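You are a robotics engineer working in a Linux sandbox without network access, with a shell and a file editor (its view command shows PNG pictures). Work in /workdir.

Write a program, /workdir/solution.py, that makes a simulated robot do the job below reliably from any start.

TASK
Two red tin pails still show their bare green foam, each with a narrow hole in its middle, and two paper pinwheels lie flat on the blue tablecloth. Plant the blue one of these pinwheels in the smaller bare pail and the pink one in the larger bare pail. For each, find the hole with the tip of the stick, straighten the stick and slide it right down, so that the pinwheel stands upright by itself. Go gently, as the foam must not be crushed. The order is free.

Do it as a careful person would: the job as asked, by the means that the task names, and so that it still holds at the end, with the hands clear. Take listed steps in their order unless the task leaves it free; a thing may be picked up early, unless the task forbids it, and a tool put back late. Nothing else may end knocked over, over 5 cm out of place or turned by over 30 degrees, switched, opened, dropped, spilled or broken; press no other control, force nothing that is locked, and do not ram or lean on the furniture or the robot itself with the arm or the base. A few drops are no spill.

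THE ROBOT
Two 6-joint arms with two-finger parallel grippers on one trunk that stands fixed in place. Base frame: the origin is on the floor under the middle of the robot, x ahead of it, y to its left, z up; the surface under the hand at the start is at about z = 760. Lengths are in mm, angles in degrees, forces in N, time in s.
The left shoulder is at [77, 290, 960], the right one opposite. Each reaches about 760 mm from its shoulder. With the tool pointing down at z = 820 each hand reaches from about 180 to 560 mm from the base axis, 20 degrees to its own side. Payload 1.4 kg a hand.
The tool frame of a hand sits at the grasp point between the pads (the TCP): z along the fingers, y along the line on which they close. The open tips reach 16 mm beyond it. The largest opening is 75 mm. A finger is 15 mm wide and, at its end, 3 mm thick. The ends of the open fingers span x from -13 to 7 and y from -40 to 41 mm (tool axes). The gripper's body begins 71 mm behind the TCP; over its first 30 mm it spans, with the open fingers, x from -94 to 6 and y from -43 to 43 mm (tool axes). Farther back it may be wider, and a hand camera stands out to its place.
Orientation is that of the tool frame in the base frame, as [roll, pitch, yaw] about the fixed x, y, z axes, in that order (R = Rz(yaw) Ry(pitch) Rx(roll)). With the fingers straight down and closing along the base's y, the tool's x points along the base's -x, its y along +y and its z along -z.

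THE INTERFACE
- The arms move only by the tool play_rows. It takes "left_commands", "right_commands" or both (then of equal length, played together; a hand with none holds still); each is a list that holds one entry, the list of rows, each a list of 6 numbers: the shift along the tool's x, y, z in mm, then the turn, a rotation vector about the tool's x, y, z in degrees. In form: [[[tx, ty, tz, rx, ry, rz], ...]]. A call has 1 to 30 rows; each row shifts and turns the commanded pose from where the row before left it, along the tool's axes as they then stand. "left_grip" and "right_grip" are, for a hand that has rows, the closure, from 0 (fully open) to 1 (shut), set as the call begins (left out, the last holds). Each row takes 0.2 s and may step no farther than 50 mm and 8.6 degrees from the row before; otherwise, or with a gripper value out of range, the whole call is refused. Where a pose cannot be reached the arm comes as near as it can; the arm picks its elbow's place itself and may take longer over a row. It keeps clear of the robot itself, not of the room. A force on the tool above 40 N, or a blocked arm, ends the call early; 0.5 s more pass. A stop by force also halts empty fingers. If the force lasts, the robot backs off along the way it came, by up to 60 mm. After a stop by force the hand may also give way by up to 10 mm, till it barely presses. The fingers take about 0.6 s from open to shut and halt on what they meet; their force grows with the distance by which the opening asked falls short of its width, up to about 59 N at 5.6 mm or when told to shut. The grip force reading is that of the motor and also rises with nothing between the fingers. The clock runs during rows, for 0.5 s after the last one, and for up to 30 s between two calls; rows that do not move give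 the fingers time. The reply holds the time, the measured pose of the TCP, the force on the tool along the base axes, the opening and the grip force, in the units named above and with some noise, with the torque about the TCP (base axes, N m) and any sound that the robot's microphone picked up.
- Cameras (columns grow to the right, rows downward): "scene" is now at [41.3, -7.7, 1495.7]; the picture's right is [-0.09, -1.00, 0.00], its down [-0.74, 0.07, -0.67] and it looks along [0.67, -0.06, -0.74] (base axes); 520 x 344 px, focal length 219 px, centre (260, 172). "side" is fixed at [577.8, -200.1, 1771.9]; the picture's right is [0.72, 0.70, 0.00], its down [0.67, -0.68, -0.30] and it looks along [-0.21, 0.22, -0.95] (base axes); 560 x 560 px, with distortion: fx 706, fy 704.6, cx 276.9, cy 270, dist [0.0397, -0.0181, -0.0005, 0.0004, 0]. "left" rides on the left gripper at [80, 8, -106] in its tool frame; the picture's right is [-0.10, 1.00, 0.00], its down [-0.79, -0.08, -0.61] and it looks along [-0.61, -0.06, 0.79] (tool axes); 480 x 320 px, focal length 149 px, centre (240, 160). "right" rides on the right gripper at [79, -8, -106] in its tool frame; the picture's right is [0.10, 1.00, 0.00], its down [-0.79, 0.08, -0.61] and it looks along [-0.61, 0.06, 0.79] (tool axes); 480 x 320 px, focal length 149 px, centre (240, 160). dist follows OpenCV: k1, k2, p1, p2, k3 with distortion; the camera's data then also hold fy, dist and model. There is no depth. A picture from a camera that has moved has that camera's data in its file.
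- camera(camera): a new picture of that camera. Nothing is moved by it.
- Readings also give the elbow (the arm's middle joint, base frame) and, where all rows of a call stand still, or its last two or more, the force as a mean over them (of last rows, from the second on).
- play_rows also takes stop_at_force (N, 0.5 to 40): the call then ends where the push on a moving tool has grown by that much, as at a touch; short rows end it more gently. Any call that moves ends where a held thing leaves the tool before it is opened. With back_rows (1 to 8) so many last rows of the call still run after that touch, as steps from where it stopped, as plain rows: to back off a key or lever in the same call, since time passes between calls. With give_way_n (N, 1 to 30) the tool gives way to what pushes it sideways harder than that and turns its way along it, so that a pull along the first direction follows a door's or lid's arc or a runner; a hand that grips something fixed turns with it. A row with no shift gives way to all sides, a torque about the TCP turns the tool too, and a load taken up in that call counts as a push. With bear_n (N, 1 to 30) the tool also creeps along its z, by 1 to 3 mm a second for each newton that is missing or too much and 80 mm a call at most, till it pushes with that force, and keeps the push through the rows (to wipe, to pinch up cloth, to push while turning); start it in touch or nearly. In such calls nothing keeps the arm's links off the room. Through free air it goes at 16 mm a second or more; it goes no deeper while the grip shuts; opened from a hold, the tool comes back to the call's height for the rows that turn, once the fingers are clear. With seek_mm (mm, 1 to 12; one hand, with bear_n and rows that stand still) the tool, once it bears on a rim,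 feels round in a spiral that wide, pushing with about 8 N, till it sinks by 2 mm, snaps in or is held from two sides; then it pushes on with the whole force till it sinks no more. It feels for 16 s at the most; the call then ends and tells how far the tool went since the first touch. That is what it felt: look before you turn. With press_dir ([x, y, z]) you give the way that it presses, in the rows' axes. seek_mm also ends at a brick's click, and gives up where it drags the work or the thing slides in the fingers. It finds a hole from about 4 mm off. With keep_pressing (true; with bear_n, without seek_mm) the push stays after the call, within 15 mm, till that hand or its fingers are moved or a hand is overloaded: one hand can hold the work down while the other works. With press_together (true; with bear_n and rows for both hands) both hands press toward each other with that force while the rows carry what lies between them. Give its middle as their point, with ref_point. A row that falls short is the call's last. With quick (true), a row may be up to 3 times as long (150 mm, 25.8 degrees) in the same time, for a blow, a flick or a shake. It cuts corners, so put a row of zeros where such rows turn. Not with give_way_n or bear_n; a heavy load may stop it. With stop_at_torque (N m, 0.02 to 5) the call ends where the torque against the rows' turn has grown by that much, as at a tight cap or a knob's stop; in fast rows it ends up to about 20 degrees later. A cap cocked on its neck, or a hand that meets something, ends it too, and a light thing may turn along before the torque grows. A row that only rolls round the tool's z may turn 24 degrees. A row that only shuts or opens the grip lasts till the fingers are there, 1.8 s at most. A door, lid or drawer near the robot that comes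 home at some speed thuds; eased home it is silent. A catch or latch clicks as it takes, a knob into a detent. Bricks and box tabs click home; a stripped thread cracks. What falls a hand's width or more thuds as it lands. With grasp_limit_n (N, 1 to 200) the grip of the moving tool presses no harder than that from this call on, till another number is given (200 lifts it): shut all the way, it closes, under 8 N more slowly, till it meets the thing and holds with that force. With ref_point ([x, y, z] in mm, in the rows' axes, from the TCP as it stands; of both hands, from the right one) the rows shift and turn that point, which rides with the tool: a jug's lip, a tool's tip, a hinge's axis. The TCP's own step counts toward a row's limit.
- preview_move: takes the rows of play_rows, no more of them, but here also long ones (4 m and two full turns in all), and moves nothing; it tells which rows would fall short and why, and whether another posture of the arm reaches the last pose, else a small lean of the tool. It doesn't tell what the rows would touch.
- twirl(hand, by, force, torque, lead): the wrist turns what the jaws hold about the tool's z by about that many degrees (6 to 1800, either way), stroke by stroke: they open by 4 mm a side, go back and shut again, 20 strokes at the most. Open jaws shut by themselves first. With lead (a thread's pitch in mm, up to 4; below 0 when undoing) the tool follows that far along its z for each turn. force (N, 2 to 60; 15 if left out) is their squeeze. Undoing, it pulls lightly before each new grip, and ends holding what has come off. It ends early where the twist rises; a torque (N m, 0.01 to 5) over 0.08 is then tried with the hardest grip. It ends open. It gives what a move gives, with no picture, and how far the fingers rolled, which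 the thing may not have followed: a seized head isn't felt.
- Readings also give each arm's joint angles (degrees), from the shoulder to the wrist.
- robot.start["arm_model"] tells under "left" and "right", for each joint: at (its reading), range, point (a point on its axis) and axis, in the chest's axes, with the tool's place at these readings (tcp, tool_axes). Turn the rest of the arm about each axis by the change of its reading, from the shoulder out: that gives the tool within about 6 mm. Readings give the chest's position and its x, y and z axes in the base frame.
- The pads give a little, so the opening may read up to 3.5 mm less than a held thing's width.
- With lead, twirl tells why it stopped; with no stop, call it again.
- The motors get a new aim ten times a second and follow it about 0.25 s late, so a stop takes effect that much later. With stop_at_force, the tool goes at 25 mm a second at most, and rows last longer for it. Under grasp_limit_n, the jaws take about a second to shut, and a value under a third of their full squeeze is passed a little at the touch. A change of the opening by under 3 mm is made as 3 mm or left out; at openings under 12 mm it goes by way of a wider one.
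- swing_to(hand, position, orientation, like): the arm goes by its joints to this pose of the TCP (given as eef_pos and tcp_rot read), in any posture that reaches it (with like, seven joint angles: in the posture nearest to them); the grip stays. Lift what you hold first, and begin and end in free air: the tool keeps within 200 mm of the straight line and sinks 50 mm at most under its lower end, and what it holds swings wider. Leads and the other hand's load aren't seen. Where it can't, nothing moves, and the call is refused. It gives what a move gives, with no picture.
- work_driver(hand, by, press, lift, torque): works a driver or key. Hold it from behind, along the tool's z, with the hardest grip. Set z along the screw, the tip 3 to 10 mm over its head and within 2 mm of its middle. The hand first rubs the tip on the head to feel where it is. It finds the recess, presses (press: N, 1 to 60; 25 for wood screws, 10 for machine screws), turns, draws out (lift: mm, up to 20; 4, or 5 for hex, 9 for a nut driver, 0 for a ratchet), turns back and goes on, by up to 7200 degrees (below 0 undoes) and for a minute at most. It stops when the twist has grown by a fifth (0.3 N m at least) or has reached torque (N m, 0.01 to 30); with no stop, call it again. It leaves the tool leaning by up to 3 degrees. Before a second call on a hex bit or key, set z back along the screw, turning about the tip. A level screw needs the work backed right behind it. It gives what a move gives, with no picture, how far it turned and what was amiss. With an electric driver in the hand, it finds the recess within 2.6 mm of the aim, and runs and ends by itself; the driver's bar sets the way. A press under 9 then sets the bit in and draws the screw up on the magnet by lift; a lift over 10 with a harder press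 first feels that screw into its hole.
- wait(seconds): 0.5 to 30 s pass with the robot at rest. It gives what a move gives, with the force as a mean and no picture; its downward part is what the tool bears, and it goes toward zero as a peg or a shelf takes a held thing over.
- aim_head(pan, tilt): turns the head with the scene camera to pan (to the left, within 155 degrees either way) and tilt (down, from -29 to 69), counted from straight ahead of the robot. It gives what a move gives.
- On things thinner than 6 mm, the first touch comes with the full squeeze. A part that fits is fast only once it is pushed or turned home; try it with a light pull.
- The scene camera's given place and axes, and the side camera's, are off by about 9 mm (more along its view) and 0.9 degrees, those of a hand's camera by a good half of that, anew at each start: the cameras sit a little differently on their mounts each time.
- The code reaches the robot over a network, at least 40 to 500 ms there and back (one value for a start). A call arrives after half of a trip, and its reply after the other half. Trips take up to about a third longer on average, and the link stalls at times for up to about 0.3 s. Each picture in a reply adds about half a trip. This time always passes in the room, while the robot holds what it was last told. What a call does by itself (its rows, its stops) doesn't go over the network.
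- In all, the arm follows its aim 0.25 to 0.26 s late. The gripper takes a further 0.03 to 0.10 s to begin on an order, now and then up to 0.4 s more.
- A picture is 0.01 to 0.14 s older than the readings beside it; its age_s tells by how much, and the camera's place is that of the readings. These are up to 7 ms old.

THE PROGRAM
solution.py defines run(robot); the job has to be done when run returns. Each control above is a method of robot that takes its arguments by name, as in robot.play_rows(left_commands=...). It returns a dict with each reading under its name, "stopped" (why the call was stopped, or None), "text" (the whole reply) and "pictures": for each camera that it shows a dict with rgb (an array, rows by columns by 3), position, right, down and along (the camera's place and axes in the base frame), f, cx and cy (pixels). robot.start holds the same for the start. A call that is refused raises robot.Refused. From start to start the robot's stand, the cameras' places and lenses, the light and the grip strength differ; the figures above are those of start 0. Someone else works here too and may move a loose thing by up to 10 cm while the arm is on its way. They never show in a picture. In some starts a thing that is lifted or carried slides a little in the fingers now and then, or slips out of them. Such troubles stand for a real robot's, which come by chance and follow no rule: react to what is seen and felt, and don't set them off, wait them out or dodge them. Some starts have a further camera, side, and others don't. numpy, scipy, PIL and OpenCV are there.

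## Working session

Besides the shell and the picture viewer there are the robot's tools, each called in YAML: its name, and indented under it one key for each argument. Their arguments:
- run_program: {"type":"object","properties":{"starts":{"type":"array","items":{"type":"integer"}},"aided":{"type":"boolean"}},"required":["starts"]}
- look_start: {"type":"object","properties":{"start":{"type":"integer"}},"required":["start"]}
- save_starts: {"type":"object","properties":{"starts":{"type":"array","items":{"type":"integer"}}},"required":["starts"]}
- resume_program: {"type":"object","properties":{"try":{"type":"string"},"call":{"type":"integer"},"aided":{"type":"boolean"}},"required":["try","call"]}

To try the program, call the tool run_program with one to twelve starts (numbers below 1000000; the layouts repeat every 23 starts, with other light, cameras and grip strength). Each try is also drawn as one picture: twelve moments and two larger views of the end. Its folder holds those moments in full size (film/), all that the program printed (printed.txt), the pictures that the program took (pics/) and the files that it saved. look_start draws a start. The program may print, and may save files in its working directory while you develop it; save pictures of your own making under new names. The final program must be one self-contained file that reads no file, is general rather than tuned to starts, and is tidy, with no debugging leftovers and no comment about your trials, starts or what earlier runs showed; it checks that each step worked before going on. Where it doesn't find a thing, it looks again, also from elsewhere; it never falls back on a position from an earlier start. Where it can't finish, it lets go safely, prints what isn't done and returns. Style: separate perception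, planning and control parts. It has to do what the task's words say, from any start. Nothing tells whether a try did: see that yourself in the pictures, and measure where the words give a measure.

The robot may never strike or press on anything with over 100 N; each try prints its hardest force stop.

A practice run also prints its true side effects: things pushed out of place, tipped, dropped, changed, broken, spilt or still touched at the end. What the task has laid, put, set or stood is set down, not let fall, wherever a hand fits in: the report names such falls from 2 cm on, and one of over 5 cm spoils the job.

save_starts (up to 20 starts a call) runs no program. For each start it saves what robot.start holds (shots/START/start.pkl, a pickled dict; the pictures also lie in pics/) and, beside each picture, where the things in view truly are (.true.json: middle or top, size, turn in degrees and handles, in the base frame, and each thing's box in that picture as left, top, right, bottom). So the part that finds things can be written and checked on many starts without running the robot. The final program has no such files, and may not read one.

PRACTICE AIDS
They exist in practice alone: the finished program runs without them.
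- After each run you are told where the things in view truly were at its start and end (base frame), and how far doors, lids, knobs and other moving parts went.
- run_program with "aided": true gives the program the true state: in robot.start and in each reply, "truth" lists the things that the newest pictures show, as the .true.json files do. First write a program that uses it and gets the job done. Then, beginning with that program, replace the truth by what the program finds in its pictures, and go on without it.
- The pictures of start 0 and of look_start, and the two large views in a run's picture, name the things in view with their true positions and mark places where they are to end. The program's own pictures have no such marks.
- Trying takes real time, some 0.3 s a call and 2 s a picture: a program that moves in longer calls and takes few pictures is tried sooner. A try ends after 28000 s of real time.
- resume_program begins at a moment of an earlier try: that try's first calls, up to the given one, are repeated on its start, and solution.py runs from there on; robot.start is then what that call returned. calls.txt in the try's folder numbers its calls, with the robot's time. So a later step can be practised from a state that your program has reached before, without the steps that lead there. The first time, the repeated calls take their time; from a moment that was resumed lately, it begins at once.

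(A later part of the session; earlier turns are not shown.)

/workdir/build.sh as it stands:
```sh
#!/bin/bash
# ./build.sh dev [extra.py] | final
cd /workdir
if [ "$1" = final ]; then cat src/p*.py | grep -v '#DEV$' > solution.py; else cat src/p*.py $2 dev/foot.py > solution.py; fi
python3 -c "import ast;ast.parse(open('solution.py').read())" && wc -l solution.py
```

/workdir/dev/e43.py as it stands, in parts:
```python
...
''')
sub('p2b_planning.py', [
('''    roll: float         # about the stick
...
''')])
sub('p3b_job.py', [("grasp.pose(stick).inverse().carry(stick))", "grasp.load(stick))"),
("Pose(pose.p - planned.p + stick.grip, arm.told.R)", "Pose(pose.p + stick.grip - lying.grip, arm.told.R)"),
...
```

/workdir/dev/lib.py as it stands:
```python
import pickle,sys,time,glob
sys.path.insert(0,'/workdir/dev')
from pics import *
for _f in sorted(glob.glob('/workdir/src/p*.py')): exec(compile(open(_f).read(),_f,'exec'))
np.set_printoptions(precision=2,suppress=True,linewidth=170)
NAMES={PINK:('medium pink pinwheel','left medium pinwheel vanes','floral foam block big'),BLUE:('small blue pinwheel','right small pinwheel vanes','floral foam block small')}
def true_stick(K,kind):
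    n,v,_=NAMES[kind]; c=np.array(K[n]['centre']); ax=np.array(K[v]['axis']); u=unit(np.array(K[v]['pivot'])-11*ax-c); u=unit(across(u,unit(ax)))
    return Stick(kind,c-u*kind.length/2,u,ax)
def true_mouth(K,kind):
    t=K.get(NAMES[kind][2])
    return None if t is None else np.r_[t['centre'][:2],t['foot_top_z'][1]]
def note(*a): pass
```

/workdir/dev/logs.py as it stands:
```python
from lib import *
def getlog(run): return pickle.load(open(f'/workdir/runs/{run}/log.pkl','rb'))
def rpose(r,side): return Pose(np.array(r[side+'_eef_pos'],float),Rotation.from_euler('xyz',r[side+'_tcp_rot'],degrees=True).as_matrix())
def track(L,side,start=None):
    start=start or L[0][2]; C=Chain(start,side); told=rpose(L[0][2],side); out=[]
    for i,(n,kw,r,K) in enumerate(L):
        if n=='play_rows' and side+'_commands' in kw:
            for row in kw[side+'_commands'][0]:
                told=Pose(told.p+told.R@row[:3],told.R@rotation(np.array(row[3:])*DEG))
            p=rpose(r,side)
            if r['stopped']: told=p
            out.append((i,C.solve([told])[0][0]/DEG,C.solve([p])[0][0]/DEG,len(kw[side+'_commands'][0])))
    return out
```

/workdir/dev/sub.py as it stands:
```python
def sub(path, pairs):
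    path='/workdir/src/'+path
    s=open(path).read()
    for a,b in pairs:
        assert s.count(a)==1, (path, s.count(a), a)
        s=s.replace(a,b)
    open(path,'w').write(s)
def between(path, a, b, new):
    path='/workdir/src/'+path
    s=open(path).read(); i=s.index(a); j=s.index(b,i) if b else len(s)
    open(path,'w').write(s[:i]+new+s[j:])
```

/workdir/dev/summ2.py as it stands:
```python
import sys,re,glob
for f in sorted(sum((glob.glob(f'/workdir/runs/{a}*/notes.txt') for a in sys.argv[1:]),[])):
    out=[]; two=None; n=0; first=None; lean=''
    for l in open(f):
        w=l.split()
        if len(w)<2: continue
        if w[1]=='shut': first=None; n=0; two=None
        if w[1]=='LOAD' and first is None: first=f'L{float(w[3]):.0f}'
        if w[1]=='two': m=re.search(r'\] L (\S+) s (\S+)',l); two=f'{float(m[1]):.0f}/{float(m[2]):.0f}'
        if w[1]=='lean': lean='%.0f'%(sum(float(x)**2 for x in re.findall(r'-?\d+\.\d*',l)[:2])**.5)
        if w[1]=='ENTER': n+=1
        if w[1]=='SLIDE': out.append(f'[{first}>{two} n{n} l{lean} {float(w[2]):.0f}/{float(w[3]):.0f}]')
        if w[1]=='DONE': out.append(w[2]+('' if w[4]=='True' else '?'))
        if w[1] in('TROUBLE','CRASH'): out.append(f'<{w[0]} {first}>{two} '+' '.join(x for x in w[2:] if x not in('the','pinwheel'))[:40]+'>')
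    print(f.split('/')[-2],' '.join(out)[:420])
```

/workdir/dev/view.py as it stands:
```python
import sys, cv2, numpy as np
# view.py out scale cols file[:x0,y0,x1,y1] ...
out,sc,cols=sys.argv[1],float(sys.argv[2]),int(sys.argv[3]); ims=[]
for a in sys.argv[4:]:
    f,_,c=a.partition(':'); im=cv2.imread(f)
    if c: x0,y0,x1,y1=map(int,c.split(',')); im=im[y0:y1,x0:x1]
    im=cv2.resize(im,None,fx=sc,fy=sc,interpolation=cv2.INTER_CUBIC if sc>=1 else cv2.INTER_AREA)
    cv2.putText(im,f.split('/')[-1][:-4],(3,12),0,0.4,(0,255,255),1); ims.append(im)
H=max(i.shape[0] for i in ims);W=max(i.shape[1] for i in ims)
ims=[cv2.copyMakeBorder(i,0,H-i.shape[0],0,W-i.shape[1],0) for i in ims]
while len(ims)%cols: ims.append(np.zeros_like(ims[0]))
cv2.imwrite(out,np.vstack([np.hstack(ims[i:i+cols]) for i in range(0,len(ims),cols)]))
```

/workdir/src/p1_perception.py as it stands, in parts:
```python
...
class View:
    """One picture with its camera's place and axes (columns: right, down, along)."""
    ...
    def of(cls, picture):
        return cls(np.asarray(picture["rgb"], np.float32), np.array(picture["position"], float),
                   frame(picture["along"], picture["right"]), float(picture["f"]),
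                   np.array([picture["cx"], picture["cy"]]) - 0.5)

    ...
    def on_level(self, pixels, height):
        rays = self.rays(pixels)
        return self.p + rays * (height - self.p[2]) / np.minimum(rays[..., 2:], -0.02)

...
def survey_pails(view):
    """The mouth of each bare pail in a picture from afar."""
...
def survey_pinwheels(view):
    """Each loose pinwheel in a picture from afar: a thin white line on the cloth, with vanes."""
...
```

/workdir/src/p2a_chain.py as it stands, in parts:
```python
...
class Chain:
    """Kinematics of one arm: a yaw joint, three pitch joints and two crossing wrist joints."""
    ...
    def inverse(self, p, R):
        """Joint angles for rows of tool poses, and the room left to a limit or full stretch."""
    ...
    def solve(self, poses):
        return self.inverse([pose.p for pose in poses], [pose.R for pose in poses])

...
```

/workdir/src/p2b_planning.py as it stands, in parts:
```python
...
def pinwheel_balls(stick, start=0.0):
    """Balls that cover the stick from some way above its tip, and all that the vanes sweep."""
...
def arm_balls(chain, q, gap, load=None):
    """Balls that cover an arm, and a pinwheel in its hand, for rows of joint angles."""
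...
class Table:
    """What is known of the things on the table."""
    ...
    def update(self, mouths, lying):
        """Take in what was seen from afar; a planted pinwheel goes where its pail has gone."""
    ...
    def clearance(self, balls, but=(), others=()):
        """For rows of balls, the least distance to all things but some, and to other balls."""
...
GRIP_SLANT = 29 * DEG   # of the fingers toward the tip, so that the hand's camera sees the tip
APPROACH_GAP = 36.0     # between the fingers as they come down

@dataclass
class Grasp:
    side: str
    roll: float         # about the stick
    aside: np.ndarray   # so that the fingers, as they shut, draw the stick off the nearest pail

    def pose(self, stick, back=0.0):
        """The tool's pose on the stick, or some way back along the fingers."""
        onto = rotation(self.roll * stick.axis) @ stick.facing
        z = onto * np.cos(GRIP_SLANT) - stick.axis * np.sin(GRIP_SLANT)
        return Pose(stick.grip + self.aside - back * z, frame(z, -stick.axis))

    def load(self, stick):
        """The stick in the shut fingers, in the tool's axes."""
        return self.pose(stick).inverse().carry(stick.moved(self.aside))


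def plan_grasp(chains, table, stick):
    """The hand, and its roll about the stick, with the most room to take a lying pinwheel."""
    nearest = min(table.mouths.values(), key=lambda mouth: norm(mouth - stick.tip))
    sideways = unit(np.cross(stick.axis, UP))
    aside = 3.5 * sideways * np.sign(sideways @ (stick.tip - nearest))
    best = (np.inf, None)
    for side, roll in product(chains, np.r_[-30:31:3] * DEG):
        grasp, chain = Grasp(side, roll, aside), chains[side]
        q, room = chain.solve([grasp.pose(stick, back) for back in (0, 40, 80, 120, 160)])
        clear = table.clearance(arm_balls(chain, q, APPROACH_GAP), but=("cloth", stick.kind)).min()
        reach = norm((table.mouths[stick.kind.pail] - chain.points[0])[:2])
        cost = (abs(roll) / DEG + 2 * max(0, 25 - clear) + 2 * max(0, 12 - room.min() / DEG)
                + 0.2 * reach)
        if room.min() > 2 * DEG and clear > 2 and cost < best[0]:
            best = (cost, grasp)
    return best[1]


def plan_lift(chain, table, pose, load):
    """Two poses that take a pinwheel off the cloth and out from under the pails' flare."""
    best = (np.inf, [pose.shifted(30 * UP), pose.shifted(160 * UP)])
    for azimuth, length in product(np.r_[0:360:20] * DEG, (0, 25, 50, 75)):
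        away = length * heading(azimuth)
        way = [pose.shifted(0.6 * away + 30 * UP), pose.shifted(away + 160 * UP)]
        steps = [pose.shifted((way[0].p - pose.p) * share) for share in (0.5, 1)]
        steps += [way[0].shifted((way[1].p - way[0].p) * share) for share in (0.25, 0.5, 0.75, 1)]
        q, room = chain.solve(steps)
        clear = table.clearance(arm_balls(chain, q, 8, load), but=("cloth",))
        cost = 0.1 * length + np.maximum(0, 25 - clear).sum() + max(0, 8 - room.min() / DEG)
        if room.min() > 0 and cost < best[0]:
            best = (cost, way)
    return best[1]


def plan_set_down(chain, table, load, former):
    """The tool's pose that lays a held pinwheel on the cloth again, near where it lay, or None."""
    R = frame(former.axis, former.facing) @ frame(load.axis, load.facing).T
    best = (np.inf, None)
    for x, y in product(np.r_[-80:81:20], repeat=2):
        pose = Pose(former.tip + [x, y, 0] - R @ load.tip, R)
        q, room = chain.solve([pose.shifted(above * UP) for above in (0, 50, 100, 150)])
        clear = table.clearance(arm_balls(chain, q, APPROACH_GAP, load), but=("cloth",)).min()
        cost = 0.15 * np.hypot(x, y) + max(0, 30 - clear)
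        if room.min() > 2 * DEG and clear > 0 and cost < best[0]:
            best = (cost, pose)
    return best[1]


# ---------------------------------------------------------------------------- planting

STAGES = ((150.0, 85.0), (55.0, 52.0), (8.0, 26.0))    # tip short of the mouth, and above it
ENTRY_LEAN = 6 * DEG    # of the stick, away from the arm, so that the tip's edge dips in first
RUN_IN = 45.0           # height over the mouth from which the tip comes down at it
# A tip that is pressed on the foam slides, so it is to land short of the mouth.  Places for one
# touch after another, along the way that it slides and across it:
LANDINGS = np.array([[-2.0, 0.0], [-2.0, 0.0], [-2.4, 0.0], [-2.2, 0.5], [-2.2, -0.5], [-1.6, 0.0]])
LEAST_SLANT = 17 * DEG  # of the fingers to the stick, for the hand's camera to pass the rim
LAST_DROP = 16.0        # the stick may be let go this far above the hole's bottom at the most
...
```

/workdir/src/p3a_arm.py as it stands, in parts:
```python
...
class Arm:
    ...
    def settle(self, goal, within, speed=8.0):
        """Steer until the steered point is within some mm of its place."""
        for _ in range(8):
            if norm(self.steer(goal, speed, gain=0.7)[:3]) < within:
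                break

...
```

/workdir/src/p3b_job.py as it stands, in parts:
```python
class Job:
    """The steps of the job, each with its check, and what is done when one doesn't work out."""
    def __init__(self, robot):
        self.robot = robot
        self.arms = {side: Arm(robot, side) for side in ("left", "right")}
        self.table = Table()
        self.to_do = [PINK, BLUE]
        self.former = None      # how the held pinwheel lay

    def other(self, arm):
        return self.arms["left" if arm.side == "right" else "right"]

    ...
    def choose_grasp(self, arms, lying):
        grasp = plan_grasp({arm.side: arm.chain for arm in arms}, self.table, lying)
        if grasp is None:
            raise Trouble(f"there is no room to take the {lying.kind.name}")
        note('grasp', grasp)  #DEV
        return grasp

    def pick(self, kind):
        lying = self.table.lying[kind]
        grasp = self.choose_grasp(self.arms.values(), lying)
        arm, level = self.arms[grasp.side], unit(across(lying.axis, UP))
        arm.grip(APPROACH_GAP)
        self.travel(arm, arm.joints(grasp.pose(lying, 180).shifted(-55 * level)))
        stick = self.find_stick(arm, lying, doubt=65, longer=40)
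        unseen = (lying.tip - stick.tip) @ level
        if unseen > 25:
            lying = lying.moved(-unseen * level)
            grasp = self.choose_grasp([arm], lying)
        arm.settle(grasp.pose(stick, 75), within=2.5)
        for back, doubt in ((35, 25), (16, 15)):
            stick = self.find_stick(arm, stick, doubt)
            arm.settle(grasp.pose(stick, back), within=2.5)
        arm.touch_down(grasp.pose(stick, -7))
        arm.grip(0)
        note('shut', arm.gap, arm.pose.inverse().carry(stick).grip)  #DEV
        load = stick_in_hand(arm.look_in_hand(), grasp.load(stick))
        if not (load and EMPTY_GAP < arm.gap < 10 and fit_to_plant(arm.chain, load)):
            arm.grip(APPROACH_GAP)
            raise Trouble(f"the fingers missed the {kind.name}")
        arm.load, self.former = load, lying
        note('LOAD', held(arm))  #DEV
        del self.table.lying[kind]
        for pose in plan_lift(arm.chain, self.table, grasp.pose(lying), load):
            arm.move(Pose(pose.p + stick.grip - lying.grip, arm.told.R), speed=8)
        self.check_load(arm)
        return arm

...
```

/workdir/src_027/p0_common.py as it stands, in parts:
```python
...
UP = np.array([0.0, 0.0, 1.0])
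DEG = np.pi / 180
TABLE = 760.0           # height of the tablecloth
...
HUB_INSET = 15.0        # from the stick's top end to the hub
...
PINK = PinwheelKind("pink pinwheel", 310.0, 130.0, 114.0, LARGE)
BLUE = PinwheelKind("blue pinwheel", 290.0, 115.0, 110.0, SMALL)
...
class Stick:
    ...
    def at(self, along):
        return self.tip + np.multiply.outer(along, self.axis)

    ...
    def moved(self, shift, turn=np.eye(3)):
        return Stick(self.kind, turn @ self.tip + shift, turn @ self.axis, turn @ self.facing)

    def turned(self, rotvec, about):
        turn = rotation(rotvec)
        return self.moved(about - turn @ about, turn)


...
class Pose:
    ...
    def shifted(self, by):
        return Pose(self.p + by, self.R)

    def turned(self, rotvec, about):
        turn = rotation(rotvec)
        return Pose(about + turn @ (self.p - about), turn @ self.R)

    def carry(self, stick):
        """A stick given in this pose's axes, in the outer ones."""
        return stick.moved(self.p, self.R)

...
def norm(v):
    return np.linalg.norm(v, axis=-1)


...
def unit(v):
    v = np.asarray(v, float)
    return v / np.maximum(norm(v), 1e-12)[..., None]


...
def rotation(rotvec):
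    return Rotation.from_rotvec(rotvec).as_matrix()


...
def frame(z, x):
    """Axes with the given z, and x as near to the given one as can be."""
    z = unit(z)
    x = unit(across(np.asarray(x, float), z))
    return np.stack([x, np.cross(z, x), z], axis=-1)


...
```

run_program:
  starts: [2001,2002,2003,2005,2008,2012]

```text
start 2001: the program ran to its end; ended at 295 s after 200 calls; force stops 0; side effects: none; picture: runs/032_start2001/film.png
truly, at the start (base frame, mm): small blue pinwheel middle [382.0, -240.0, 793.0], turned 5.0 degrees; medium pink pinwheel middle [435.0, 251.0, 797.0], turned -172.0 degrees; floral foam block middle [530.0, 90.0, 818.0], turned -88.0 degrees; medium tin pail middle [530.0, 90.0, 831.0], turned -90.0 degrees; right small pinwheel vanes middle [393.0, -372.0, 790.0], turned to 7.3 degrees (shut 0.0, open 360.0); floral foam block middle [550.0, -175.0, 810.0], turned -90.0 degrees; small tin pail middle [550.0, -175.0, 823.0], turned -90.0 degrees; left medium pail handle middle [578.0, 90.0, 828.0], turned to -0.0 degrees (shut 0.0, open 276.0); left medium pinwheel vanes middle [415.0, 392.0, 793.0], turned to 9.2 degrees (shut 0.0, open 360.0); right small pail handle middle [591.0, -175.0, 827.0], turned to -0.0 degrees (shut 0.0, open 266.0)
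truly, at the end (base frame, mm): small blue pinwheel middle [550.0, -174.0, 930.0], turned 129.0 degrees; medium pink pinwheel middle [532.0, 92.0, 940.0], turned 47.0 degrees; right small pinwheel vanes middle [572.0, -156.0, 1059.0], turned to 9.1 degrees (shut 0.0, open 360.0); side plate middle [430.0, 740.0, 770.0], turned -90.0 degrees; side plate middle [430.0, -740.0, 770.0], turned -90.0 degrees; floral foam block middle [550.0, -176.0, 810.0], turned -91.0 degrees; small tin pail middle [550.0, -175.0, 823.0], turned -90.0 degrees
truly, parts that move: right small pinwheel vanes turns from 0 (shut) to 360 (open) degrees: 7.3 at the start, 7 to 9.2 on the way, 9.1 at the end; left medium pail handle turns from 0 (shut) to 276 (open) degrees: -0 at the start, -0 to -0 on the way, -0 at the end; left medium pinwheel vanes turns from 0 (shut) to 360 (open) degrees: 9.2 at the start, 6 to 9.2 on the way, 6.1 at the end; right small pail handle turns from 0 (shut) to 266 (open) degrees: -0 at the start, -0 to -0 on the way, -0 at the end

start 2002: the program ran to its end; ended at 440 s after 252 calls; force stops 0; side effects: none; picture: runs/032_start2002/film.png
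truly, at the start (base frame, mm): small blue pinwheel middle [482.0, -240.0, 793.0], turned 5.0 degrees; medium pink pinwheel middle [535.0, 251.0, 797.0], turned -172.0 degrees; right small pinwheel vanes middle [493.0, -372.0, 790.0], turned to 7.3 degrees (shut 0.0, open 360.0); floral foam block middle [630.0, 90.0, 818.0], turned -88.0 degrees; medium tin pail middle [630.0, 90.0, 831.0], turned -90.0 degrees
truly, at the end (base frame, mm): small blue pinwheel middle [654.0, -173.0, 930.0], turned 108.0 degrees; medium pink pinwheel middle [629.0, 90.0, 940.0], turned 66.0 degrees
truly, parts that move: right small pinwheel vanes turns from 0 (shut) to 360 (open) degrees: 7.3 at the start, 6.3 to 11.3 on the way, 11.3 at the end; left medium pinwheel vanes turns from 0 (shut) to 360 (open) degrees: 9.2 at the start, -20.4 to 9.2 on the way, -15.5 at the end; left medium pail handle turns from 0 (shut) to 276 (open) degrees: -0 at the start, -0 to -0 on the way, -0 at the end; right small pail handle turns from 0 (shut) to 266 (open) degrees: -0 at the start, -0 to -0 on the way, -0 at the end

start 2003: the program ran to its end; ended at 311 s after 231 calls; force stops 0; side effects: none; picture: runs/032_start2003/film.png
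truly, at the start (base frame, mm): small blue pinwheel middle [432.0, -240.0, 793.0], turned 5.0 degrees; medium pink pinwheel middle [485.0, 251.0, 797.0], turned -172.0 degrees; right small pinwheel vanes middle [443.0, -372.0, 790.0], turned to 7.3 degrees (shut 0.0, open 360.0); floral foam block middle [580.0, 90.0, 818.0], turned -88.0 degrees; medium tin pail middle [580.0, 90.0, 831.0], turned -90.0 degrees; left medium pail handle middle [628.0, 90.0, 828.0], turned to -0.0 degrees (shut 0.0, open 276.0); side plate middle [480.0, -740.0, 770.0], turned -90.0 degrees; left medium pinwheel vanes middle [465.0, 392.0, 793.0], turned to 9.2 degrees (shut 0.0, open 360.0)
truly, at the end (base frame, mm): small blue pinwheel middle [602.0, -175.0, 930.0], turned 139.0 degrees; medium pink pinwheel middle [581.0, 89.0, 940.0], turned 70.0 degrees
truly, parts that move: right small pinwheel vanes turns from 0 (shut) to 360 (open) degrees: 7.3 at the start, 7.3 to 9.9 on the way, 9.9 at the end; left medium pail handle turns from 0 (shut) to 276 (open) degrees: -0 at the start, -0 to -0 on the way, -0 at the end; left medium pinwheel vanes turns from 0 (shut) to 360 (open) degrees: 9.2 at the start, 1.7 to 12.6 on the way, 1.7 at the end; right small pail handle turns from 0 (shut) to 266 (open) degrees: -0 at the start, -0 to -0 on the way, -0 at the end

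start 2005: the program ran to its end; ended at 321 s after 200 calls; force stops 0; side effects: none; picture: runs/032_start2005/film.png
truly, at the start (base frame, mm): small blue pinwheel middle [482.0, -240.0, 793.0], turned 5.0 degrees; medium pink pinwheel middle [535.0, 251.0, 797.0], turned -172.0 degrees; floral foam block middle [630.0, 90.0, 818.0], turned -88.0 degrees; medium tin pail middle [630.0, 90.0, 831.0], turned -90.0 degrees; right small pinwheel vanes middle [493.0, -372.0, 790.0], turned to 7.3 degrees (shut 0.0, open 360.0); left medium pinwheel vanes middle [515.0, 392.0, 793.0], turned to 9.2 degrees (shut 0.0, open 360.0); floral foam block middle [650.0, -175.0, 810.0], turned -90.0 degrees; small tin pail middle [650.0, -175.0, 823.0], turned -90.0 degrees; left medium pail handle middle [678.0, 90.0, 828.0], turned to -0.0 degrees (shut 0.0, open 276.0); right small pail handle middle [691.0, -175.0, 827.0], turned to -0.0 degrees (shut 0.0, open 266.0)
truly, at the end (base frame, mm): small blue pinwheel middle [649.0, -175.0, 930.0], turned 91.0 degrees; medium pink pinwheel middle [629.0, 89.0, 940.0], turned 74.0 degrees
truly, parts that move: right small pinwheel vanes turns from 0 (shut) to 360 (open) degrees: 7.3 at the start, 7.3 to 16.8 on the way, 16.8 at the end; left medium pinwheel vanes turns from 0 (shut) to 360 (open) degrees: 9.2 at the start, 5.9 to 10 on the way, 9.4 at the end; left medium pail handle turns from 0 (shut) to 276 (open) degrees: -0 at the start, -0 to -0 on the way, -0 at the end; right small pail handle turns from 0 (shut) to 266 (open) degrees: -0 at the start, -0 to -0 on the way, -0 at the end

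start 2008: the program ran to its end; ended at 849 s after 417 calls; force stops 0; side effects: none; picture: runs/032_start2008/film.png
truly, at the start (base frame, mm): small blue pinwheel middle [482.0, -240.0, 793.0], turned 5.0 degrees; medium pink pinwheel middle [535.0, 251.0, 797.0], turned -172.0 degrees; right small pinwheel vanes middle [493.0, -372.0, 790.0], turned to 7.3 degrees (shut 0.0, open 360.0); floral foam block middle [630.0, 90.0, 818.0], turned -88.0 degrees; medium tin pail middle [630.0, 90.0, 831.0], turned -90.0 degrees
truly, at the end (base frame, mm): small blue pinwheel middle [655.0, -173.0, 930.0], turned 99.0 degrees; medium pink pinwheel middle [526.0, 313.0, 797.0], turned -144.0 degrees; left medium pinwheel vanes middle [443.0, 428.0, 793.0], turned to 21.2 degrees (shut 0.0, open 360.0)
truly, parts that move: right small pinwheel vanes turns from 0 (shut) to 360 (open) degrees: 7.3 at the start, 6.1 to 11.5 on the way, 11.4 at the end; left medium pinwheel vanes turns from 0 (shut) to 360 (open) degrees: 9.2 at the start, -8.4 to 21.2 on the way, 21.2 at the end; left medium pail handle turns from 0 (shut) to 276 (open) degrees: -0 at the start, -0 to -0 on the way, -0 at the end; right small pail handle turns from 0 (shut) to 266 (open) degrees: -0 at the start, -0 to -0 on the way, -0 at the end
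Not done: the pink pinwheel isn't seen to stand in the larger pail.
The last trouble was that the left arm was stopped: out of reach.

start 2012: the program ran to its end; ended at 404 s after 312 calls; force stops 0; side effects: none; picture: runs/032_start2012/film.png
truly, at the start (base frame, mm): small blue pinwheel middle [432.0, -240.0, 793.0], turned 5.0 degrees; medium pink pinwheel middle [485.0, 251.0, 797.0], turned -172.0 degrees; medium left foam hole top [580.0, 90.0, 785.0], turned -88.0 degrees; right small pinwheel vanes middle [443.0, -372.0, 790.0], turned to 7.3 degrees (shut 0.0, open 360.0); floral foam block middle [580.0, 90.0, 818.0], turned -88.0 degrees; medium tin pail middle [580.0, 90.0, 831.0], turned -90.0 degrees; left medium pinwheel vanes middle [465.0, 393.0, 793.0], turned to 9.2 degrees (shut 0.0, open 360.0); left medium pail handle middle [628.0, 90.0, 828.0], turned to -0.0 degrees (shut 0.0, open 276.0); side plate middle [480.0, -740.0, 770.0], turned -90.0 degrees
truly, at the end (base frame, mm): small blue pinwheel middle [604.0, -171.0, 930.0], turned 142.0 degrees; medium pink pinwheel middle [582.0, 91.0, 940.0], turned 54.0 degrees
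truly, parts that move: right small pinwheel vanes turns from 0 (shut) to 360 (open) degrees: 7.3 at the start, 5.6 to 9.9 on the way, 8.4 at the end; left medium pinwheel vanes turns from 0 (shut) to 360 (open) degrees: 9.2 at the start, 8 to 10.1 on the way, 8.4 at the end; left medium pail handle turns from 0 (shut) to 276 (open) degrees: -0 at the start, -0 to -0 on the way, -0 at the end; right small pail handle turns from 0 (shut) to 266 (open) degrees: -0 at the start, -0 to -0 on the way, -0 at the end
```

```bash
cd /workdir && python3 dev/summ2.py 032 | cut -c1-260; grep -E "TROUBLE|shut|DONE|grasp|LOAD|survey" runs/032_start2008/notes.txt | sed "s/{'larger.*} {/{/; s/aside=.*//; s/ | TL.*//" | cut -c1-150 | head -70
```

```text
032_start2001 [L112>101/28 n1 l6 85/86] pink [L107>104/28 n1 l6 70/68] blue
032_start2002 <34 L116>None pink has slid in fingers> [L106>101/28 n1 l6 70/68] blue [L115>109/27 n1 l3 87/87] pink
032_start2003 [L112>110/28 n1 l6 87/87] pink [L106>97/26 n2 l6 70/70] blue
032_start2005 [L111>105/29 n1 l6 87/85] pink [L109>101/28 n1 l5 70/72] blue
032_start2008 <37 L112>None pink has slid in fingers> [L106>107/27 n3 l6 70/69] blue <225 L106>107/27 left arm was stopped: out of reach> <241 L106>107/27 left arm was stopped: out of reach> <255 L106>107/27 left arm was stopped: out of reach> <269 L106>107/27
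032_start2012 [L110>118/30 n1 l6 87/86] pink [L108>112/30 n5 l6 70/69] blue
  4 survey {'pink pinwheel': (([536.44, 109.12, 764. ]), ([-0.09, 0.98, 0.18])), 'blue pinwheel': (([449.17, -86.19, 764. ]), ([ 0.07, -0.98, 0.18]))}
  4 grasp Grasp(side='left', roll=(-0.2617993877991494), 
 33 shut 6.60 [-0.46 -3.4 2.33]
 34 LOAD L 112.0 s 29.0 g [-0. -0. 0.] gap 6.6
 37 LOAD L 112.0 s 8.0 g [-0. -0. 0.] gap 6.5
 37 TROUBLE the pink pinwheel has slid in the fingers
 63 survey {'pink pinwheel': (([599.87, 198.07, 764. ]), ([-0.55, 0.82, 0.18])), 'blue pinwheel': (([449.08, -86.19, 764. ]), ([ 0.07, -0.98, 0.18]))}
 63 grasp Grasp(side='right', roll=(0.0), 
 82 shut 5.80 [-0.64 2.65 -4.84]
 83 LOAD L 106.4 s 28.9 g [ 0. -0. 0.] gap 5.8
 86 LOAD L 106.4 s 28.9 g [-0. -0. 0.] gap 5.8
 89 LOAD L 106.6 s 28.8 g [ 0. -0. 0.] gap 5.8
 92 LOAD L 106.7 s 28.8 g [-0. -0. 0.] gap 5.8
212 DONE blue pinwheel True 
217 survey {'pink pinwheel': (([599.17, 197.81, 764. ]), ([-0.54, 0.82, 0.18])), 'blue pinwheel': (([ 718.26, -188.36, 764. ]), ([ 0.95, -0.26, 0.18])
217 grasp Grasp(side='left', roll=(0.0), 
225 TROUBLE the left arm was stopped: out of reach
230 survey {'pink pinwheel': (([599.7 , 198.12, 764. ]), ([-0.55, 0.82, 0.18])), 'blue pinwheel': (([ 705.56, -184.72, 764. ]), ([ 0.95, -0.26, 0.18])
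230 grasp Grasp(side='left', roll=(0.0), 
241 TROUBLE the left arm was stopped: out of reach
246 survey {'pink pinwheel': (([599.73, 198.21, 764. ]), ([-0.55, 0.82, 0.18])), 'blue pinwheel': (([ 716.61, -187.96, 764. ]), ([ 0.95, -0.26, 0.18])
246 grasp Grasp(side='left', roll=(0.0), 
255 TROUBLE the left arm was stopped: out of reach
260 survey {'pink pinwheel': (([599.65, 198.14, 764. ]), ([-0.55, 0.82, 0.18])), 'blue pinwheel': (([ 716.94, -188.01, 764. ]), ([ 0.95, -0.26, 0.18])
260 grasp Grasp(side='left', roll=(0.0), 
269 TROUBLE the left arm was stopped: out of reach
274 survey {'pink pinwheel': (([599.66, 198.04, 764. ]), ([-0.55, 0.82, 0.18])), 'blue pinwheel': (([ 705.84, -184.88, 764. ]), ([ 0.95, -0.26, 0.18])
274 grasp Grasp(side='left', roll=(0.0), 
285 TROUBLE the left arm was stopped: out of reach
290 survey {'pink pinwheel': (([599.84, 198.2 , 764. ]), ([-0.55, 0.82, 0.18])), 'blue pinwheel': (([ 705.43, -184.78, 764. ]), ([ 0.95, -0.26, 0.18])
290 grasp Grasp(side='left', roll=(0.0), 
299 TROUBLE the left arm was stopped: out of reach
304 survey {'pink pinwheel': (([599.03, 197.8 , 764. ]), ([-0.54, 0.82, 0.18])), 'blue pinwheel': (([ 705.59, -184.85, 764. ]), ([ 0.95, -0.26, 0.18])
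304 grasp Grasp(side='left', roll=(0.0), 
314 TROUBLE the left arm was stopped: out of reach
319 survey {'pink pinwheel': (([599.78, 198.14, 764. ]), ([-0.55, 0.82, 0.18]))}
319 grasp Grasp(side='left', roll=(0.0), 
328 TROUBLE the left arm was stopped: out of reach
333 survey {'pink pinwheel': (([599.67, 198.17, 764. ]), ([-0.55, 0.82, 0.18])), 'blue pinwheel': (([ 716.82, -188.04, 764. ]), ([ 0.95, -0.26, 0.18])
333 grasp Grasp(side='left', roll=(0.0), 
343 TROUBLE the left arm was stopped: out of reach
348 survey {'pink pinwheel': (([599.84, 198.23, 764. ]), ([-0.55, 0.82, 0.18])), 'blue pinwheel': (([ 705.35, -184.71, 764. ]), ([ 0.95, -0.26, 0.18])
348 grasp Grasp(side='left', roll=(0.0), 
358 TROUBLE the left arm was stopped: out of reach
363 survey {'pink pinwheel': (([599.84, 198.13, 764. ]), ([-0.55, 0.82, 0.18])), 'blue pinwheel': (([ 717.21, -188.15, 764. ]), ([ 0.95, -0.26, 0.18])
363 grasp Grasp(side='left', roll=(0.0), 
372 TROUBLE the left arm was stopped: out of reach
377 survey {'pink pinwheel': (([599.6 , 198.08, 764. ]), ([-0.55, 0.82, 0.18])), 'blue pinwheel': (([ 976.65, -259.12, 764. ]), ([-0.95, 0.26, 0.18]))
377 grasp Grasp(side='left', roll=(0.0), 
386 TROUBLE the left arm was stopped: out of reach
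391 survey {'pink pinwheel': (([599.64, 198.16, 764. ]), ([-0.55, 0.82, 0.18])), 'blue pinwheel': (([ 705.57, -184.67, 764. ]), ([ 0.95, -0.26, 0.18])
391 grasp Grasp(side='left', roll=(0.0), 
400 TROUBLE the left arm was stopped: out of reach
405 survey {'pink pinwheel': (([599.01, 197.86, 764. ]), ([-0.54, 0.82, 0.18])), 'blue pinwheel': (([ 719.3 , -188.72, 764. ]), ([ 0.95, -0.26, 0.18])
405 grasp Grasp(side='left', roll=(0.0), 
414 TROUBLE the left arm was stopped: out of reach
```

```bash
cd /workdir && awk '($1>=37 && $1<=62) || ($1>=217 && $1<=226)' runs/032_start2008/notes.txt | cut -c1-190; cd dev; cat > t29.py <<'E'
from logs import *
L=getlog('032_start2008')
for i,qt,qr,n in track(L,'left'):
    if 218<=i<=226: print(i,n,qt,qr)
E
python3 t29.py; ls ../runs/032_start2008/film ../runs/032_start2008/pics | head -40 | paste -sd' '
```

```text
 37 LOAD L 112.0 s 8.0 g [-0. -0. 0.] gap 6.5
 37 TROUBLE the pink pinwheel has slid in the fingers
 40 steer left [478.54 129.44 802.97] [-2.1 -0.32 -3.97] [-0.07 0.77 -0.37] [-0.49 -1.17 -7.1 ] [-2.8 -0.1 2.7]
 41 steer left [478.96 129.36 800.6 ] [-2.52 -0.25 -1.6 ] [-0.48 0.84 -0.26] [-2.26 -1.34 -8.22] [-2.1 -0.3 2.9]
 42 steer left [469.4 238.9 818.4] [-1.52 -0. -0.58] [-0.05 0.26 -0.01] [-2.87 -1.34 -8.22] [-0.6 0.1 3.3]
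 43 steer left [470.3 238.4 817. ] [-2.55 0.5 -2.57] [-0.1 0.52 -0.02] [-3.89 -1.15 -8.36] [-0.2 -0.6 4.4]
 44 steer left [471.8 238.4 814.8] [-4.17 0.49 -3.75] [-0.08 1.08 -0.02] [-5.55 -0.95 -8.36] [0.3 0.7 3.7]
 45 steer left [472.1 238.1 810. ] [-4.59 0.79 -2.33] [-0.11 1.14 -0.04] [-7.39 -0.63 -9.3 ] [ 2.3 -0.1 3. ]
 46 steer left [470. 238.2 807. ] [-2.62 0.69 -2.72] [-0.15 1.2 0.04] [-8.44 -0.36 -9.88] [0.8 0.8 2.6]
 47 steer left [470.6 238.2 803.5] [-3.34 0.69 -2.6 ] [-0.01 1.58 0.03] [ -9.77 -0.08 -10.56] [-1.4 -0.8 3.7]
 48 steer left [470.8 237.7 800.5] [-3.66 1.18 -2.98] [0.06 1.65 0.21] [-10. 0.39 -11.21] [-6.3 0.3 5.9]
 49 steer left [471. 238. 800.3] [-3.99 0.88 -6.17] [0.13 1.72 0.09] [-10. 0.75 -11.96] [-1.9 -0.9 7.4]
 50 steer left [471. 238. 801.] [-3.63 0.89 2.8 ] [0.22 1.55 0.15] [-10. 1.37 -10. ] [-2.1 -0.1 2.4]
 51 steer left [465.2 237.8 801.1] [2.17 1.09 2.7 ] [ 0.3 -0.65 0.16] [-8.48 2.13 -8.11] [-6.1 1. 2.9]
 52 steer left [464.9 238.3 801.4] [2.47 0.59 2.4 ] [ 0.22 -0.86 0.16] [-6.76 2.54 -6.43] [-2.9 -0.4 1.3]
 53 steer left [465. 238.3 801.3] [2.37 0.59 2.5 ] [ 0.22 -0.86 0.06] [-5.1 2.95 -4.68] [ 1.6 -0.6 1.9]
 54 steer left [465. 238. 801.2] [2.37 0.89 2.6 ] [ 0.11 -0.77 0.16] [-3.45 3.58 -2.86] [0.6 0.4 1.3]
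 55 steer left [465.3 239.1 801.5] [ 2.07 -0.21 2.3 ] [ 0.11 -0.67 0.06] [-2. 3.43 -1.25] [ 1.9 -0.8 0.1]
 56 steer left [465.7 239. 801.7] [ 1.67 -0.11 2.1 ] [ 0.09 -0.47 0.07] [-0.83 3.35 0.22] [ 4.2 -0.2 -0.3]
 57 steer left [465.8 239. 801.8] [ 1.57 -0.11 2. ] [ 0.08 -0.37 0.07] [0.26 3.27 1.62] [ 4.1 -0.1 -1.6]
217 survey {'larger pail': ([608.89, 97.45, 871.52]), 'smaller pail': ([ 625.56, -163.12, 854.63])} {'pink pinwheel': (([599.17, 197.81, 764. ]), ([-0.54, 0.82, 0.18])), 'blue pinwheel': (([
217 grasp Grasp(side='left', roll=(0.0), aside=([ 2.93, 1.92, -0. ]))
221 stick [16.17 -9.86 0. ]
222 steer left [541.4 300.6 855.5] [-2.34 0.28 -0.31] [0.11 0.19 0.28] [ 0.05 -1.86 -4.34] [-6.5 -1.5 0.9]
223 stick [ 0.04 -2.68 0. ]
224 steer left [548.2 289.2 819.5] [-1.93 -1.72 -2.18] [0.27 0.31 0.36] [-1.31 -3.06 -5.87] [ 0.4 -0.2 1.4]
225 TEXT ['clock: 342.9', 'left hand out of reach, approached as far as the arm can: row 1 (row 1: joint 6 at its end (1 is at the shoulder); short by 3.0 mm and 1.0 degrees)', "left joints 
225 TROUBLE the left arm was stopped: out of reach
218 5 [-29.12  -0.69  98.45  82.24  89.99 -29.12] [-29.01   0.01  98.2   82.11  89.83 -29.5 ]
219 30 [-12.08  31.2   73.    68.95  74.56  99.39] [-12.21  30.54  73.54  68.74  74.86  99.14]
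220 8 [-10.1   34.91  70.04  67.41  72.76 114.34] [-10.32  34.01  70.57  67.31  72.97 114.2 ]
222 17 [-10.3   40.    85.76  46.53  72.81 116.35] [-10.51  39.4   85.83  46.48  72.83 115.97]
224 7 [ -8.4   44.15  87.93  39.65  73.22 118.7 ] [ -8.92  43.57  87.57  39.96  72.91 117.73]
225 1 [ -8.17  44.    88.48  39.31  73.51 119.16] [ -8.93  43.55  87.61  39.94  72.91 117.73]
226 23 [-13.63  31.58  77.42  64.42  72.81 113.51] [-14.29  33.22  76.81  65.02  72.78 111.88]
../runs/032_start2008/film: 00_0s.png 01_49s.png 02_84s.png 03_135s.png 04_217s.png 05_322s.png 06_398s.png 07_512s.png 08_587s.png 09_662s.png 10_738s.png 11_849s.png  ../runs/032_start2008/pics: 000_left.json 000_left.png 000_right.json 000_right.png 000_scene.json 000_scene.png 000_side.json 000_side.png 005_scene.json 005_scene.png 010_left.json 010_left.png 014_left.json 014_left.png 017_left.json 017_left.png 041_left.json 041_left.png 046_left.json 046_left.png 080_scene.json 080_scene.png 085_right.json 085_right.png 089_right.json
```

```bash
cd /workdir && sed -n '37p;39p;49p;57,63p' runs/032_start2008/calls.txt | paste -sd';'; cd dev; R=../runs/032_start2008; python3 view.py m.png 1.0 3 $R/pics/041_left.png $R/pics/046_left.png $R/film/01_49s.png $R/film/02_84s.png $R/film/03_135s.png $R/pics/080_scene.png; python3 - <<'E'
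from logs import *
L=getlog('032_start2008')
for i in range(57,63):
    r=L[i][2]
    if 'left_eef_pos' in r: print(i,L[i][0],r['left_eef_pos'],r['left_tcp_rot'],r['left_opening'],r['left_force'],[l for l in r['text'].split('\n') if not l.startswith(('left_','right_','chest','head','clock','left j'))])
E
```

```text
37 62.1 s camera;39 67.3 s play_rows;49 83.7 s play_rows;57 93.4 s play_rows;58 95.3 s play_rows;59 100.8 s play_rows;60 107.5 s play_rows;61 109.1 s play_rows;62 110.3 s aim_head;63 110.6 s camera
57 play_rows [465.8, 239.0, 801.8] [-164.8, 2.3, -85.3] 6.5 [4.1, -0.1, -1.6] []
58 play_rows [464.1, 240.8, 800.7] [-164.8, 3.0, -85.1] 36.5 [1.9, 0.2, -0.7] []
59 play_rows [426.3, 232.0, 932.1] [-165.2, 3.2, -84.9] 36.5 [1.4, 0.6, -1.8] []
60 play_rows [257.2, 423.2, 1001.6] [179.6, -0.2, -175.8] 36.5 [2.1, -0.1, -1.8] []
61 play_rows [249.2, 429.7, 1007.3] [-179.9, -0.7, -179.7] 36.5 [-1.7, -1.7, -3.8] []
62 aim_head [249.3, 429.8, 1007.4] [-179.9, -0.7, -179.7] 36.5 [-0.6, -1.5, -0.8] []
```

View /workdir/dev/m.png

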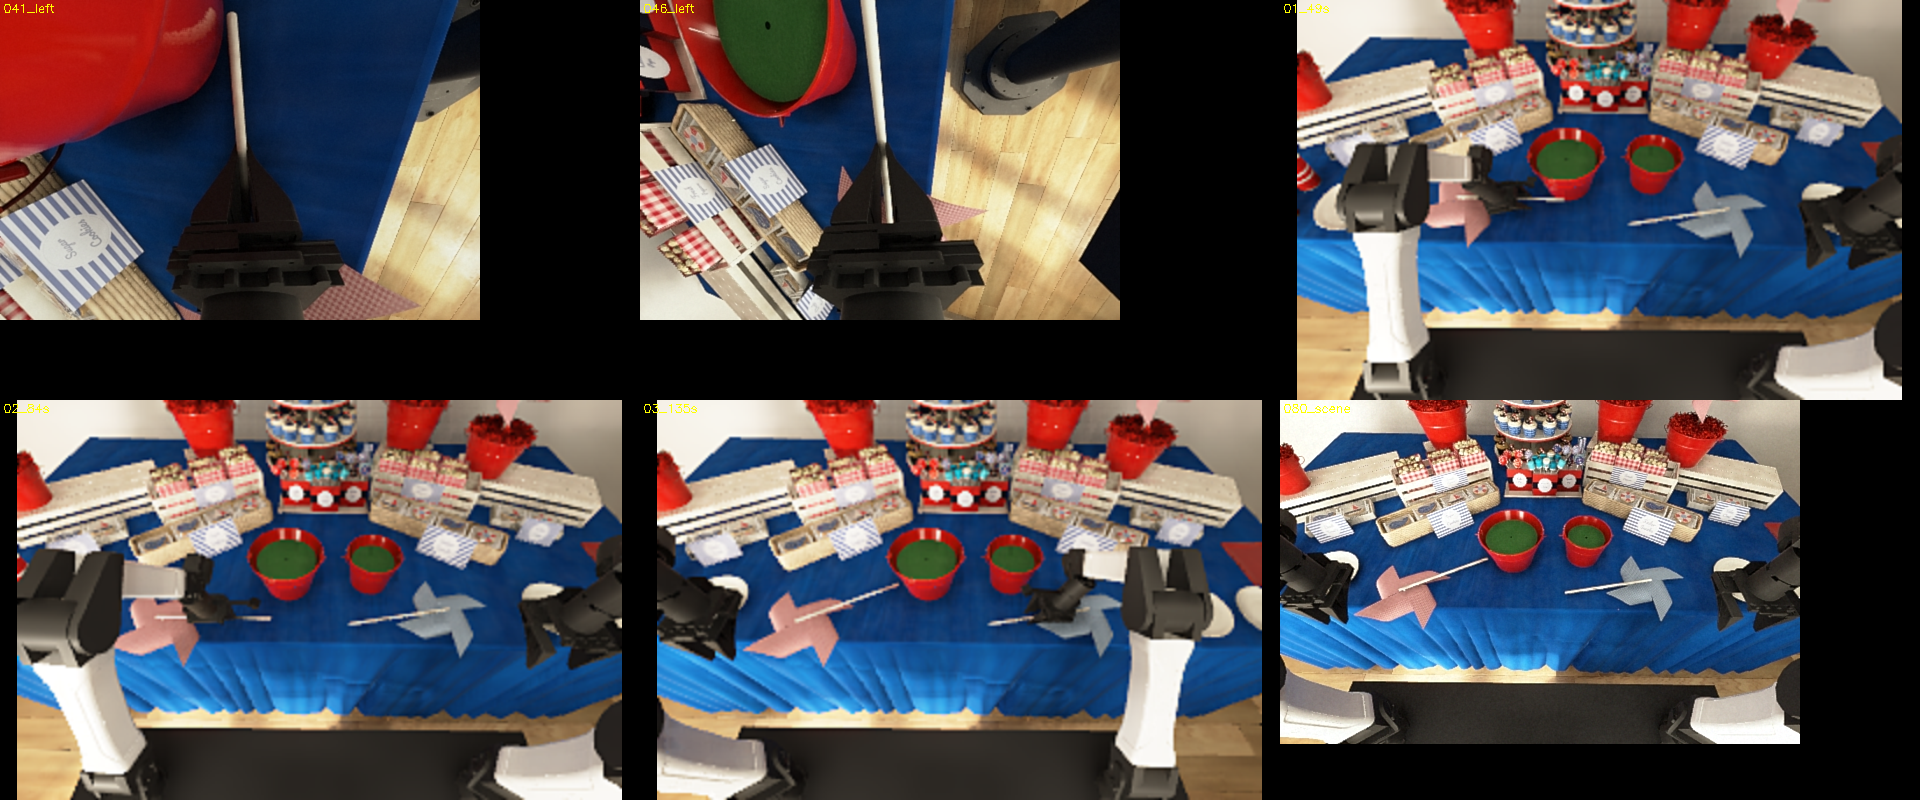

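```bash
cd /workdir/dev && python3 - <<'E'
from logs import *
L=getlog('032_start2008')
v=View.of(L[63][2]['pictures']['scene'])
col=v.rgb[180:230,260].round().astype(int); print([(180+i,tuple(int(x) for x in c)) for i,c in enumerate(col)][14:34:2])
print([ (r, v.on_level(np.array([260.,r]),TABLE).round()[0]) for r in (200,204,208,212)])
E
python3 - <<'E'
import sys; sys.path.insert(0,'/workdir/dev')
from sub import *
between('p2b_planning.py','@dataclass\nclass Grasp','def plan_lift','''@dataclass
class Grasp:
    side: str
    roll: float         # about the stick
    skew: float         # about the vertical; the fingers, as they shut, turn the stick by as much
    aside: np.ndarray   # so that the fingers, as they shut, draw the stick off the nearest pail

    def taken(self, stick):
        """A lying stick once the fingers have shut on it."""
        return stick.turned(self.skew * UP, stick.grip).moved(self.aside)

    def pose(self, stick, back=0.0):
        """The tool's pose on the stick, or some way back along the fingers."""
        stick = self.taken(stick)
        onto = rotation(self.roll * stick.axis) @ stick.facing
        z = onto * np.cos(GRIP_SLANT) - stick.axis * np.sin(GRIP_SLANT)
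        return Pose(stick.grip - back * z, frame(z, -stick.axis))

    def load(self, stick):
        """The stick in the shut fingers, in the tool's axes."""
        return self.pose(stick).inverse().carry(self.taken(stick))

    def like(self, other):
        return (self.side == other.side and self.skew == other.skew
                and abs(self.roll - other.roll) < 5 * DEG)


def plan_grasp(chains, table, stick, failed):
    """The grasp with the most room to take a lying pinwheel; one like a failed one counts less."""
    nearest = min(table.mouths.values(), key=lambda mouth: norm(mouth - stick.tip))
    sideways = unit(np.cross(stick.axis, UP))
    aside = 3.5 * sideways * np.sign(sideways @ (stick.tip - nearest))
    best = (np.inf, None)
    for side, skew, roll in product(chains, np.r_[-24:25:8] * DEG, np.r_[-30:31:3] * DEG):
        grasp, chain = Grasp(side, roll, skew, aside), chains[side]
        q, room = chain.solve([grasp.pose(stick, back) for back in (0, 40, 80, 120, 160)])
        if room.min() < 2 * DEG:
            continue
        clear = table.clearance(arm_balls(chain, q, APPROACH_GAP), but=("cloth", stick.kind)).min()
        swept = table.clearance(pinwheel_balls(grasp.taken(stick))[None], but=("cloth", stick.kind))
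        reach = norm((table.mouths[stick.kind.pail] - chain.points[0])[:2])
        cost = (abs(roll) / DEG + 2 * max(0, 25 - clear) + 4 * max(0, 12 - room.min() / DEG)
                + 0.2 * reach + 12 * sum(map(grasp.like, failed)))
        if skew:
            cost += 10 + 1.5 * abs(skew) / DEG + 3 * max(0, 10 - swept[0])
        if clear > 2 and cost < best[0]:
            best = (cost, grasp)
    return best[1]


''')
between('p2b_planning.py','def plan_set_down','# ---------------------------------------------------------------------------- planting','''def plan_set_down(chain, table, load, former):
    """The tool's pose that lays a held pinwheel on the cloth again, or None.

    It goes near where it lay, and hardly nearer to the table's edge.
    """
    hub = former.at(former.kind.length - HUB_INSET)
    best = (np.inf, None)
    for turn, x, y in product(np.r_[-18:19:6] * DEG, (-12, 0, 25, 50), np.r_[-60:61:20]):
        laid = former.turned(turn * UP, hub).moved(np.array([x, y, 0]))
        R = frame(laid.axis, laid.facing) @ frame(load.axis, load.facing).T
        pose = Pose(laid.tip - R @ load.tip, R)
        q, room = chain.solve([pose.shifted(above * UP) for above in (0, 50, 100, 150)])
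        if room.min() < 2 * DEG or laid.tip[0] < min(former.tip[0] - 12, hub[0] - 45):
            continue
        clear = table.clearance(arm_balls(chain, q, APPROACH_GAP, load), but=("cloth",)).min()
        cost = (0.15 * np.hypot(x, y) + 0.5 * abs(turn) / DEG + max(0, 30 - clear)
                + max(0, 20 - room.min() / DEG))
        if clear > 0 and cost < best[0]:
            best = (cost, pose)
    return best[1]


''')
sub('p3b_job.py',[('''        self.former = None      # how the held pinwheel lay
''','''        self.former = None      # how the held pinwheel lay
        self.failed = {PINK: [], BLUE: []}      # grasps that were begun, but came to nothing
'''),
('''        grasp = plan_grasp({arm.side: arm.chain for arm in arms}, self.table, lying)
''','''        chains = {arm.side: arm.chain for arm in arms}
        grasp = plan_grasp(chains, self.table, lying, self.failed[lying.kind])
'''),
('''        arm.settle(grasp.pose(stick, 75), within=2.5)
''','''        self.failed[kind].append(grasp)
        arm.settle(grasp.pose(stick, 75), within=2.5)
'''),
('''        arm.load, self.former = load, lying
''','''        arm.load, self.former = load, lying
        self.failed[kind].clear()
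'''),
])
E
cat > t30.py <<'E'
from logs import *
import time
for run,n in (('032_start2008',4),('032_start2008',217),('032_start2001',4),('032_start2003',4)):
    L=getlog(run); chains={s:Chain(L[0][2],s) for s in ('left','right')}
    v=View.of(L[n][2]['pictures']['scene']); T=Table(); ly=survey_pinwheels(v)
    if n>4: ly.pop(BLUE,None)
    T.update(survey_pails(v),ly)
    for k,st in ly.items():
        t=time.time(); failed=[]
        for _ in range(3):
            g=plan_grasp(chains,T,st,failed); failed.append(g)
        dt=(time.time()-t)/3; g=failed[0]
        room=chains[g.side].solve([g.pose(st,b) for b in (0,80,160)])[1].min()/DEG
        print(run,n,k.name[:4],[(f.side,round(f.roll/DEG),round(f.skew/DEG)) for f in failed],'room %.0f'%room,'%.1fs'%dt)
        T.lying={a:b for a,b in ly.items() if a is not k}
        for s in (29,8):
            load=g.load(st); load=load.turned([0,(29-s)*DEG,0],np.zeros(3)); t=time.time()
            p=plan_set_down(chains[g.side],T,load,st)
            if p is None: print('   none'); continue
            laid=p.carry(load); print('   set',s,(laid.tip-st.tip).round(),(laid.at(280)-st.at(280)).round(),'%.1fs'%(time.time()-t))
        T.lying=ly
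E
python3 t30.py
```

```text
[(194, (17, 59, 119)), (196, (22, 65, 123)), (198, (13, 58, 117)), (200, (13, 62, 120)), (202, (20, 66, 126)), (204, (19, 62, 123)), (206, (19, 66, 124)), (208, (20, 77, 141)), (210, (18, 84, 156)), (212, (16, 80, 151))]
[(200, np.float64(421.0)), (204, np.float64(406.0)), (208, np.float64(391.0)), (212, np.float64(377.0))]
032_start2008 4 pink [('left', -15, 0), ('left', -21, 0), ('left', -27, 0)] room 27 0.3s
   set 29 [-61.  21.   0.] [-3. 20. -0.] 0.2s
   set 8 [-61.  21.   0.] [-3. 20.  0.] 0.2s
032_start2008 4 blue [('right', 0, 0), ('right', 6, 0), ('right', 0, 0)] room 16 0.3s
   set 29 [ 0. -0.  0.] [0. 0. 0.] 0.2s
   set 8 [0. 0. 0.] [0. 0. 0.] 0.1s
032_start2008 217 pink [('left', 0, -8), ('left', -6, -8), ('left', -12, -8)] room 12 0.2s
   set 29 [-66.  12.   0.] [-15.  39.   0.] 0.2s
   set 8 [-95. -17.   0.] [-16.  18.   0.] 0.1s
032_start2001 4 blue [('right', 0, 0), ('right', -6, 0), ('right', 6, 0)] room 22 0.3s
   set 29 [0. 0. 0.] [0. 0. 0.] 0.2s
   set 8 [ 0. -0.  0.] [ 0. -0.  0.] 0.2s
032_start2001 4 pink [('left', -15, 0), ('left', -21, 0), ('left', -9, 0)] room 25 0.3s
   set 29 [-73.   0.   0.] [-15.   0.   0.] 0.2s
   set 8 [-73.   0.   0.] [-15.   0.   0.] 0.2s
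032_start2003 4 blue [('right', 0, 0), ('right', 6, 0), ('right', 0, 0)] room 18 0.3s
   set 29 [ 0. -0.  0.] [ 0. -0.  0.] 0.2s
   set 8 [ 0. -0.  0.] [ 0. -0.  0.] 0.1s
032_start2003 4 pink [('left', -21, 0), ('left', -27, 0), ('left', -15, 0)] room 26 0.3s
   set 29 [-73.  18.   0.] [-15.  20.   0.] 0.2s
   set 8 [-73.  18.   0.] [-15.  20.   0.] 0.2s
```

```bash
cd /workdir && sed -n 213,217p runs/032_start2008/calls.txt | paste -sd';' && cat > dev/x34.py <<'E'

FRESH = '032_start2008'
_j = Job.__init__
def _fresh(self, robot):
    old = pickle.load(open(f'/workdir/runs/{FRESH}/log.pkl', 'rb'))[0][2]
    robot.start = {**old, **{k: v for k, v in robot.start.items() if k.startswith(('left_', 'right_'))}}
    _j(self, robot)
Job.__init__ = _fresh
E
./build.sh dev dev/x34.py
```

```text
213 310.0 s play_rows;214 314.0 s play_rows;215 320.8 s play_rows;216 322.0 s aim_head;217 322.3 s camera
1666 solution.py
```

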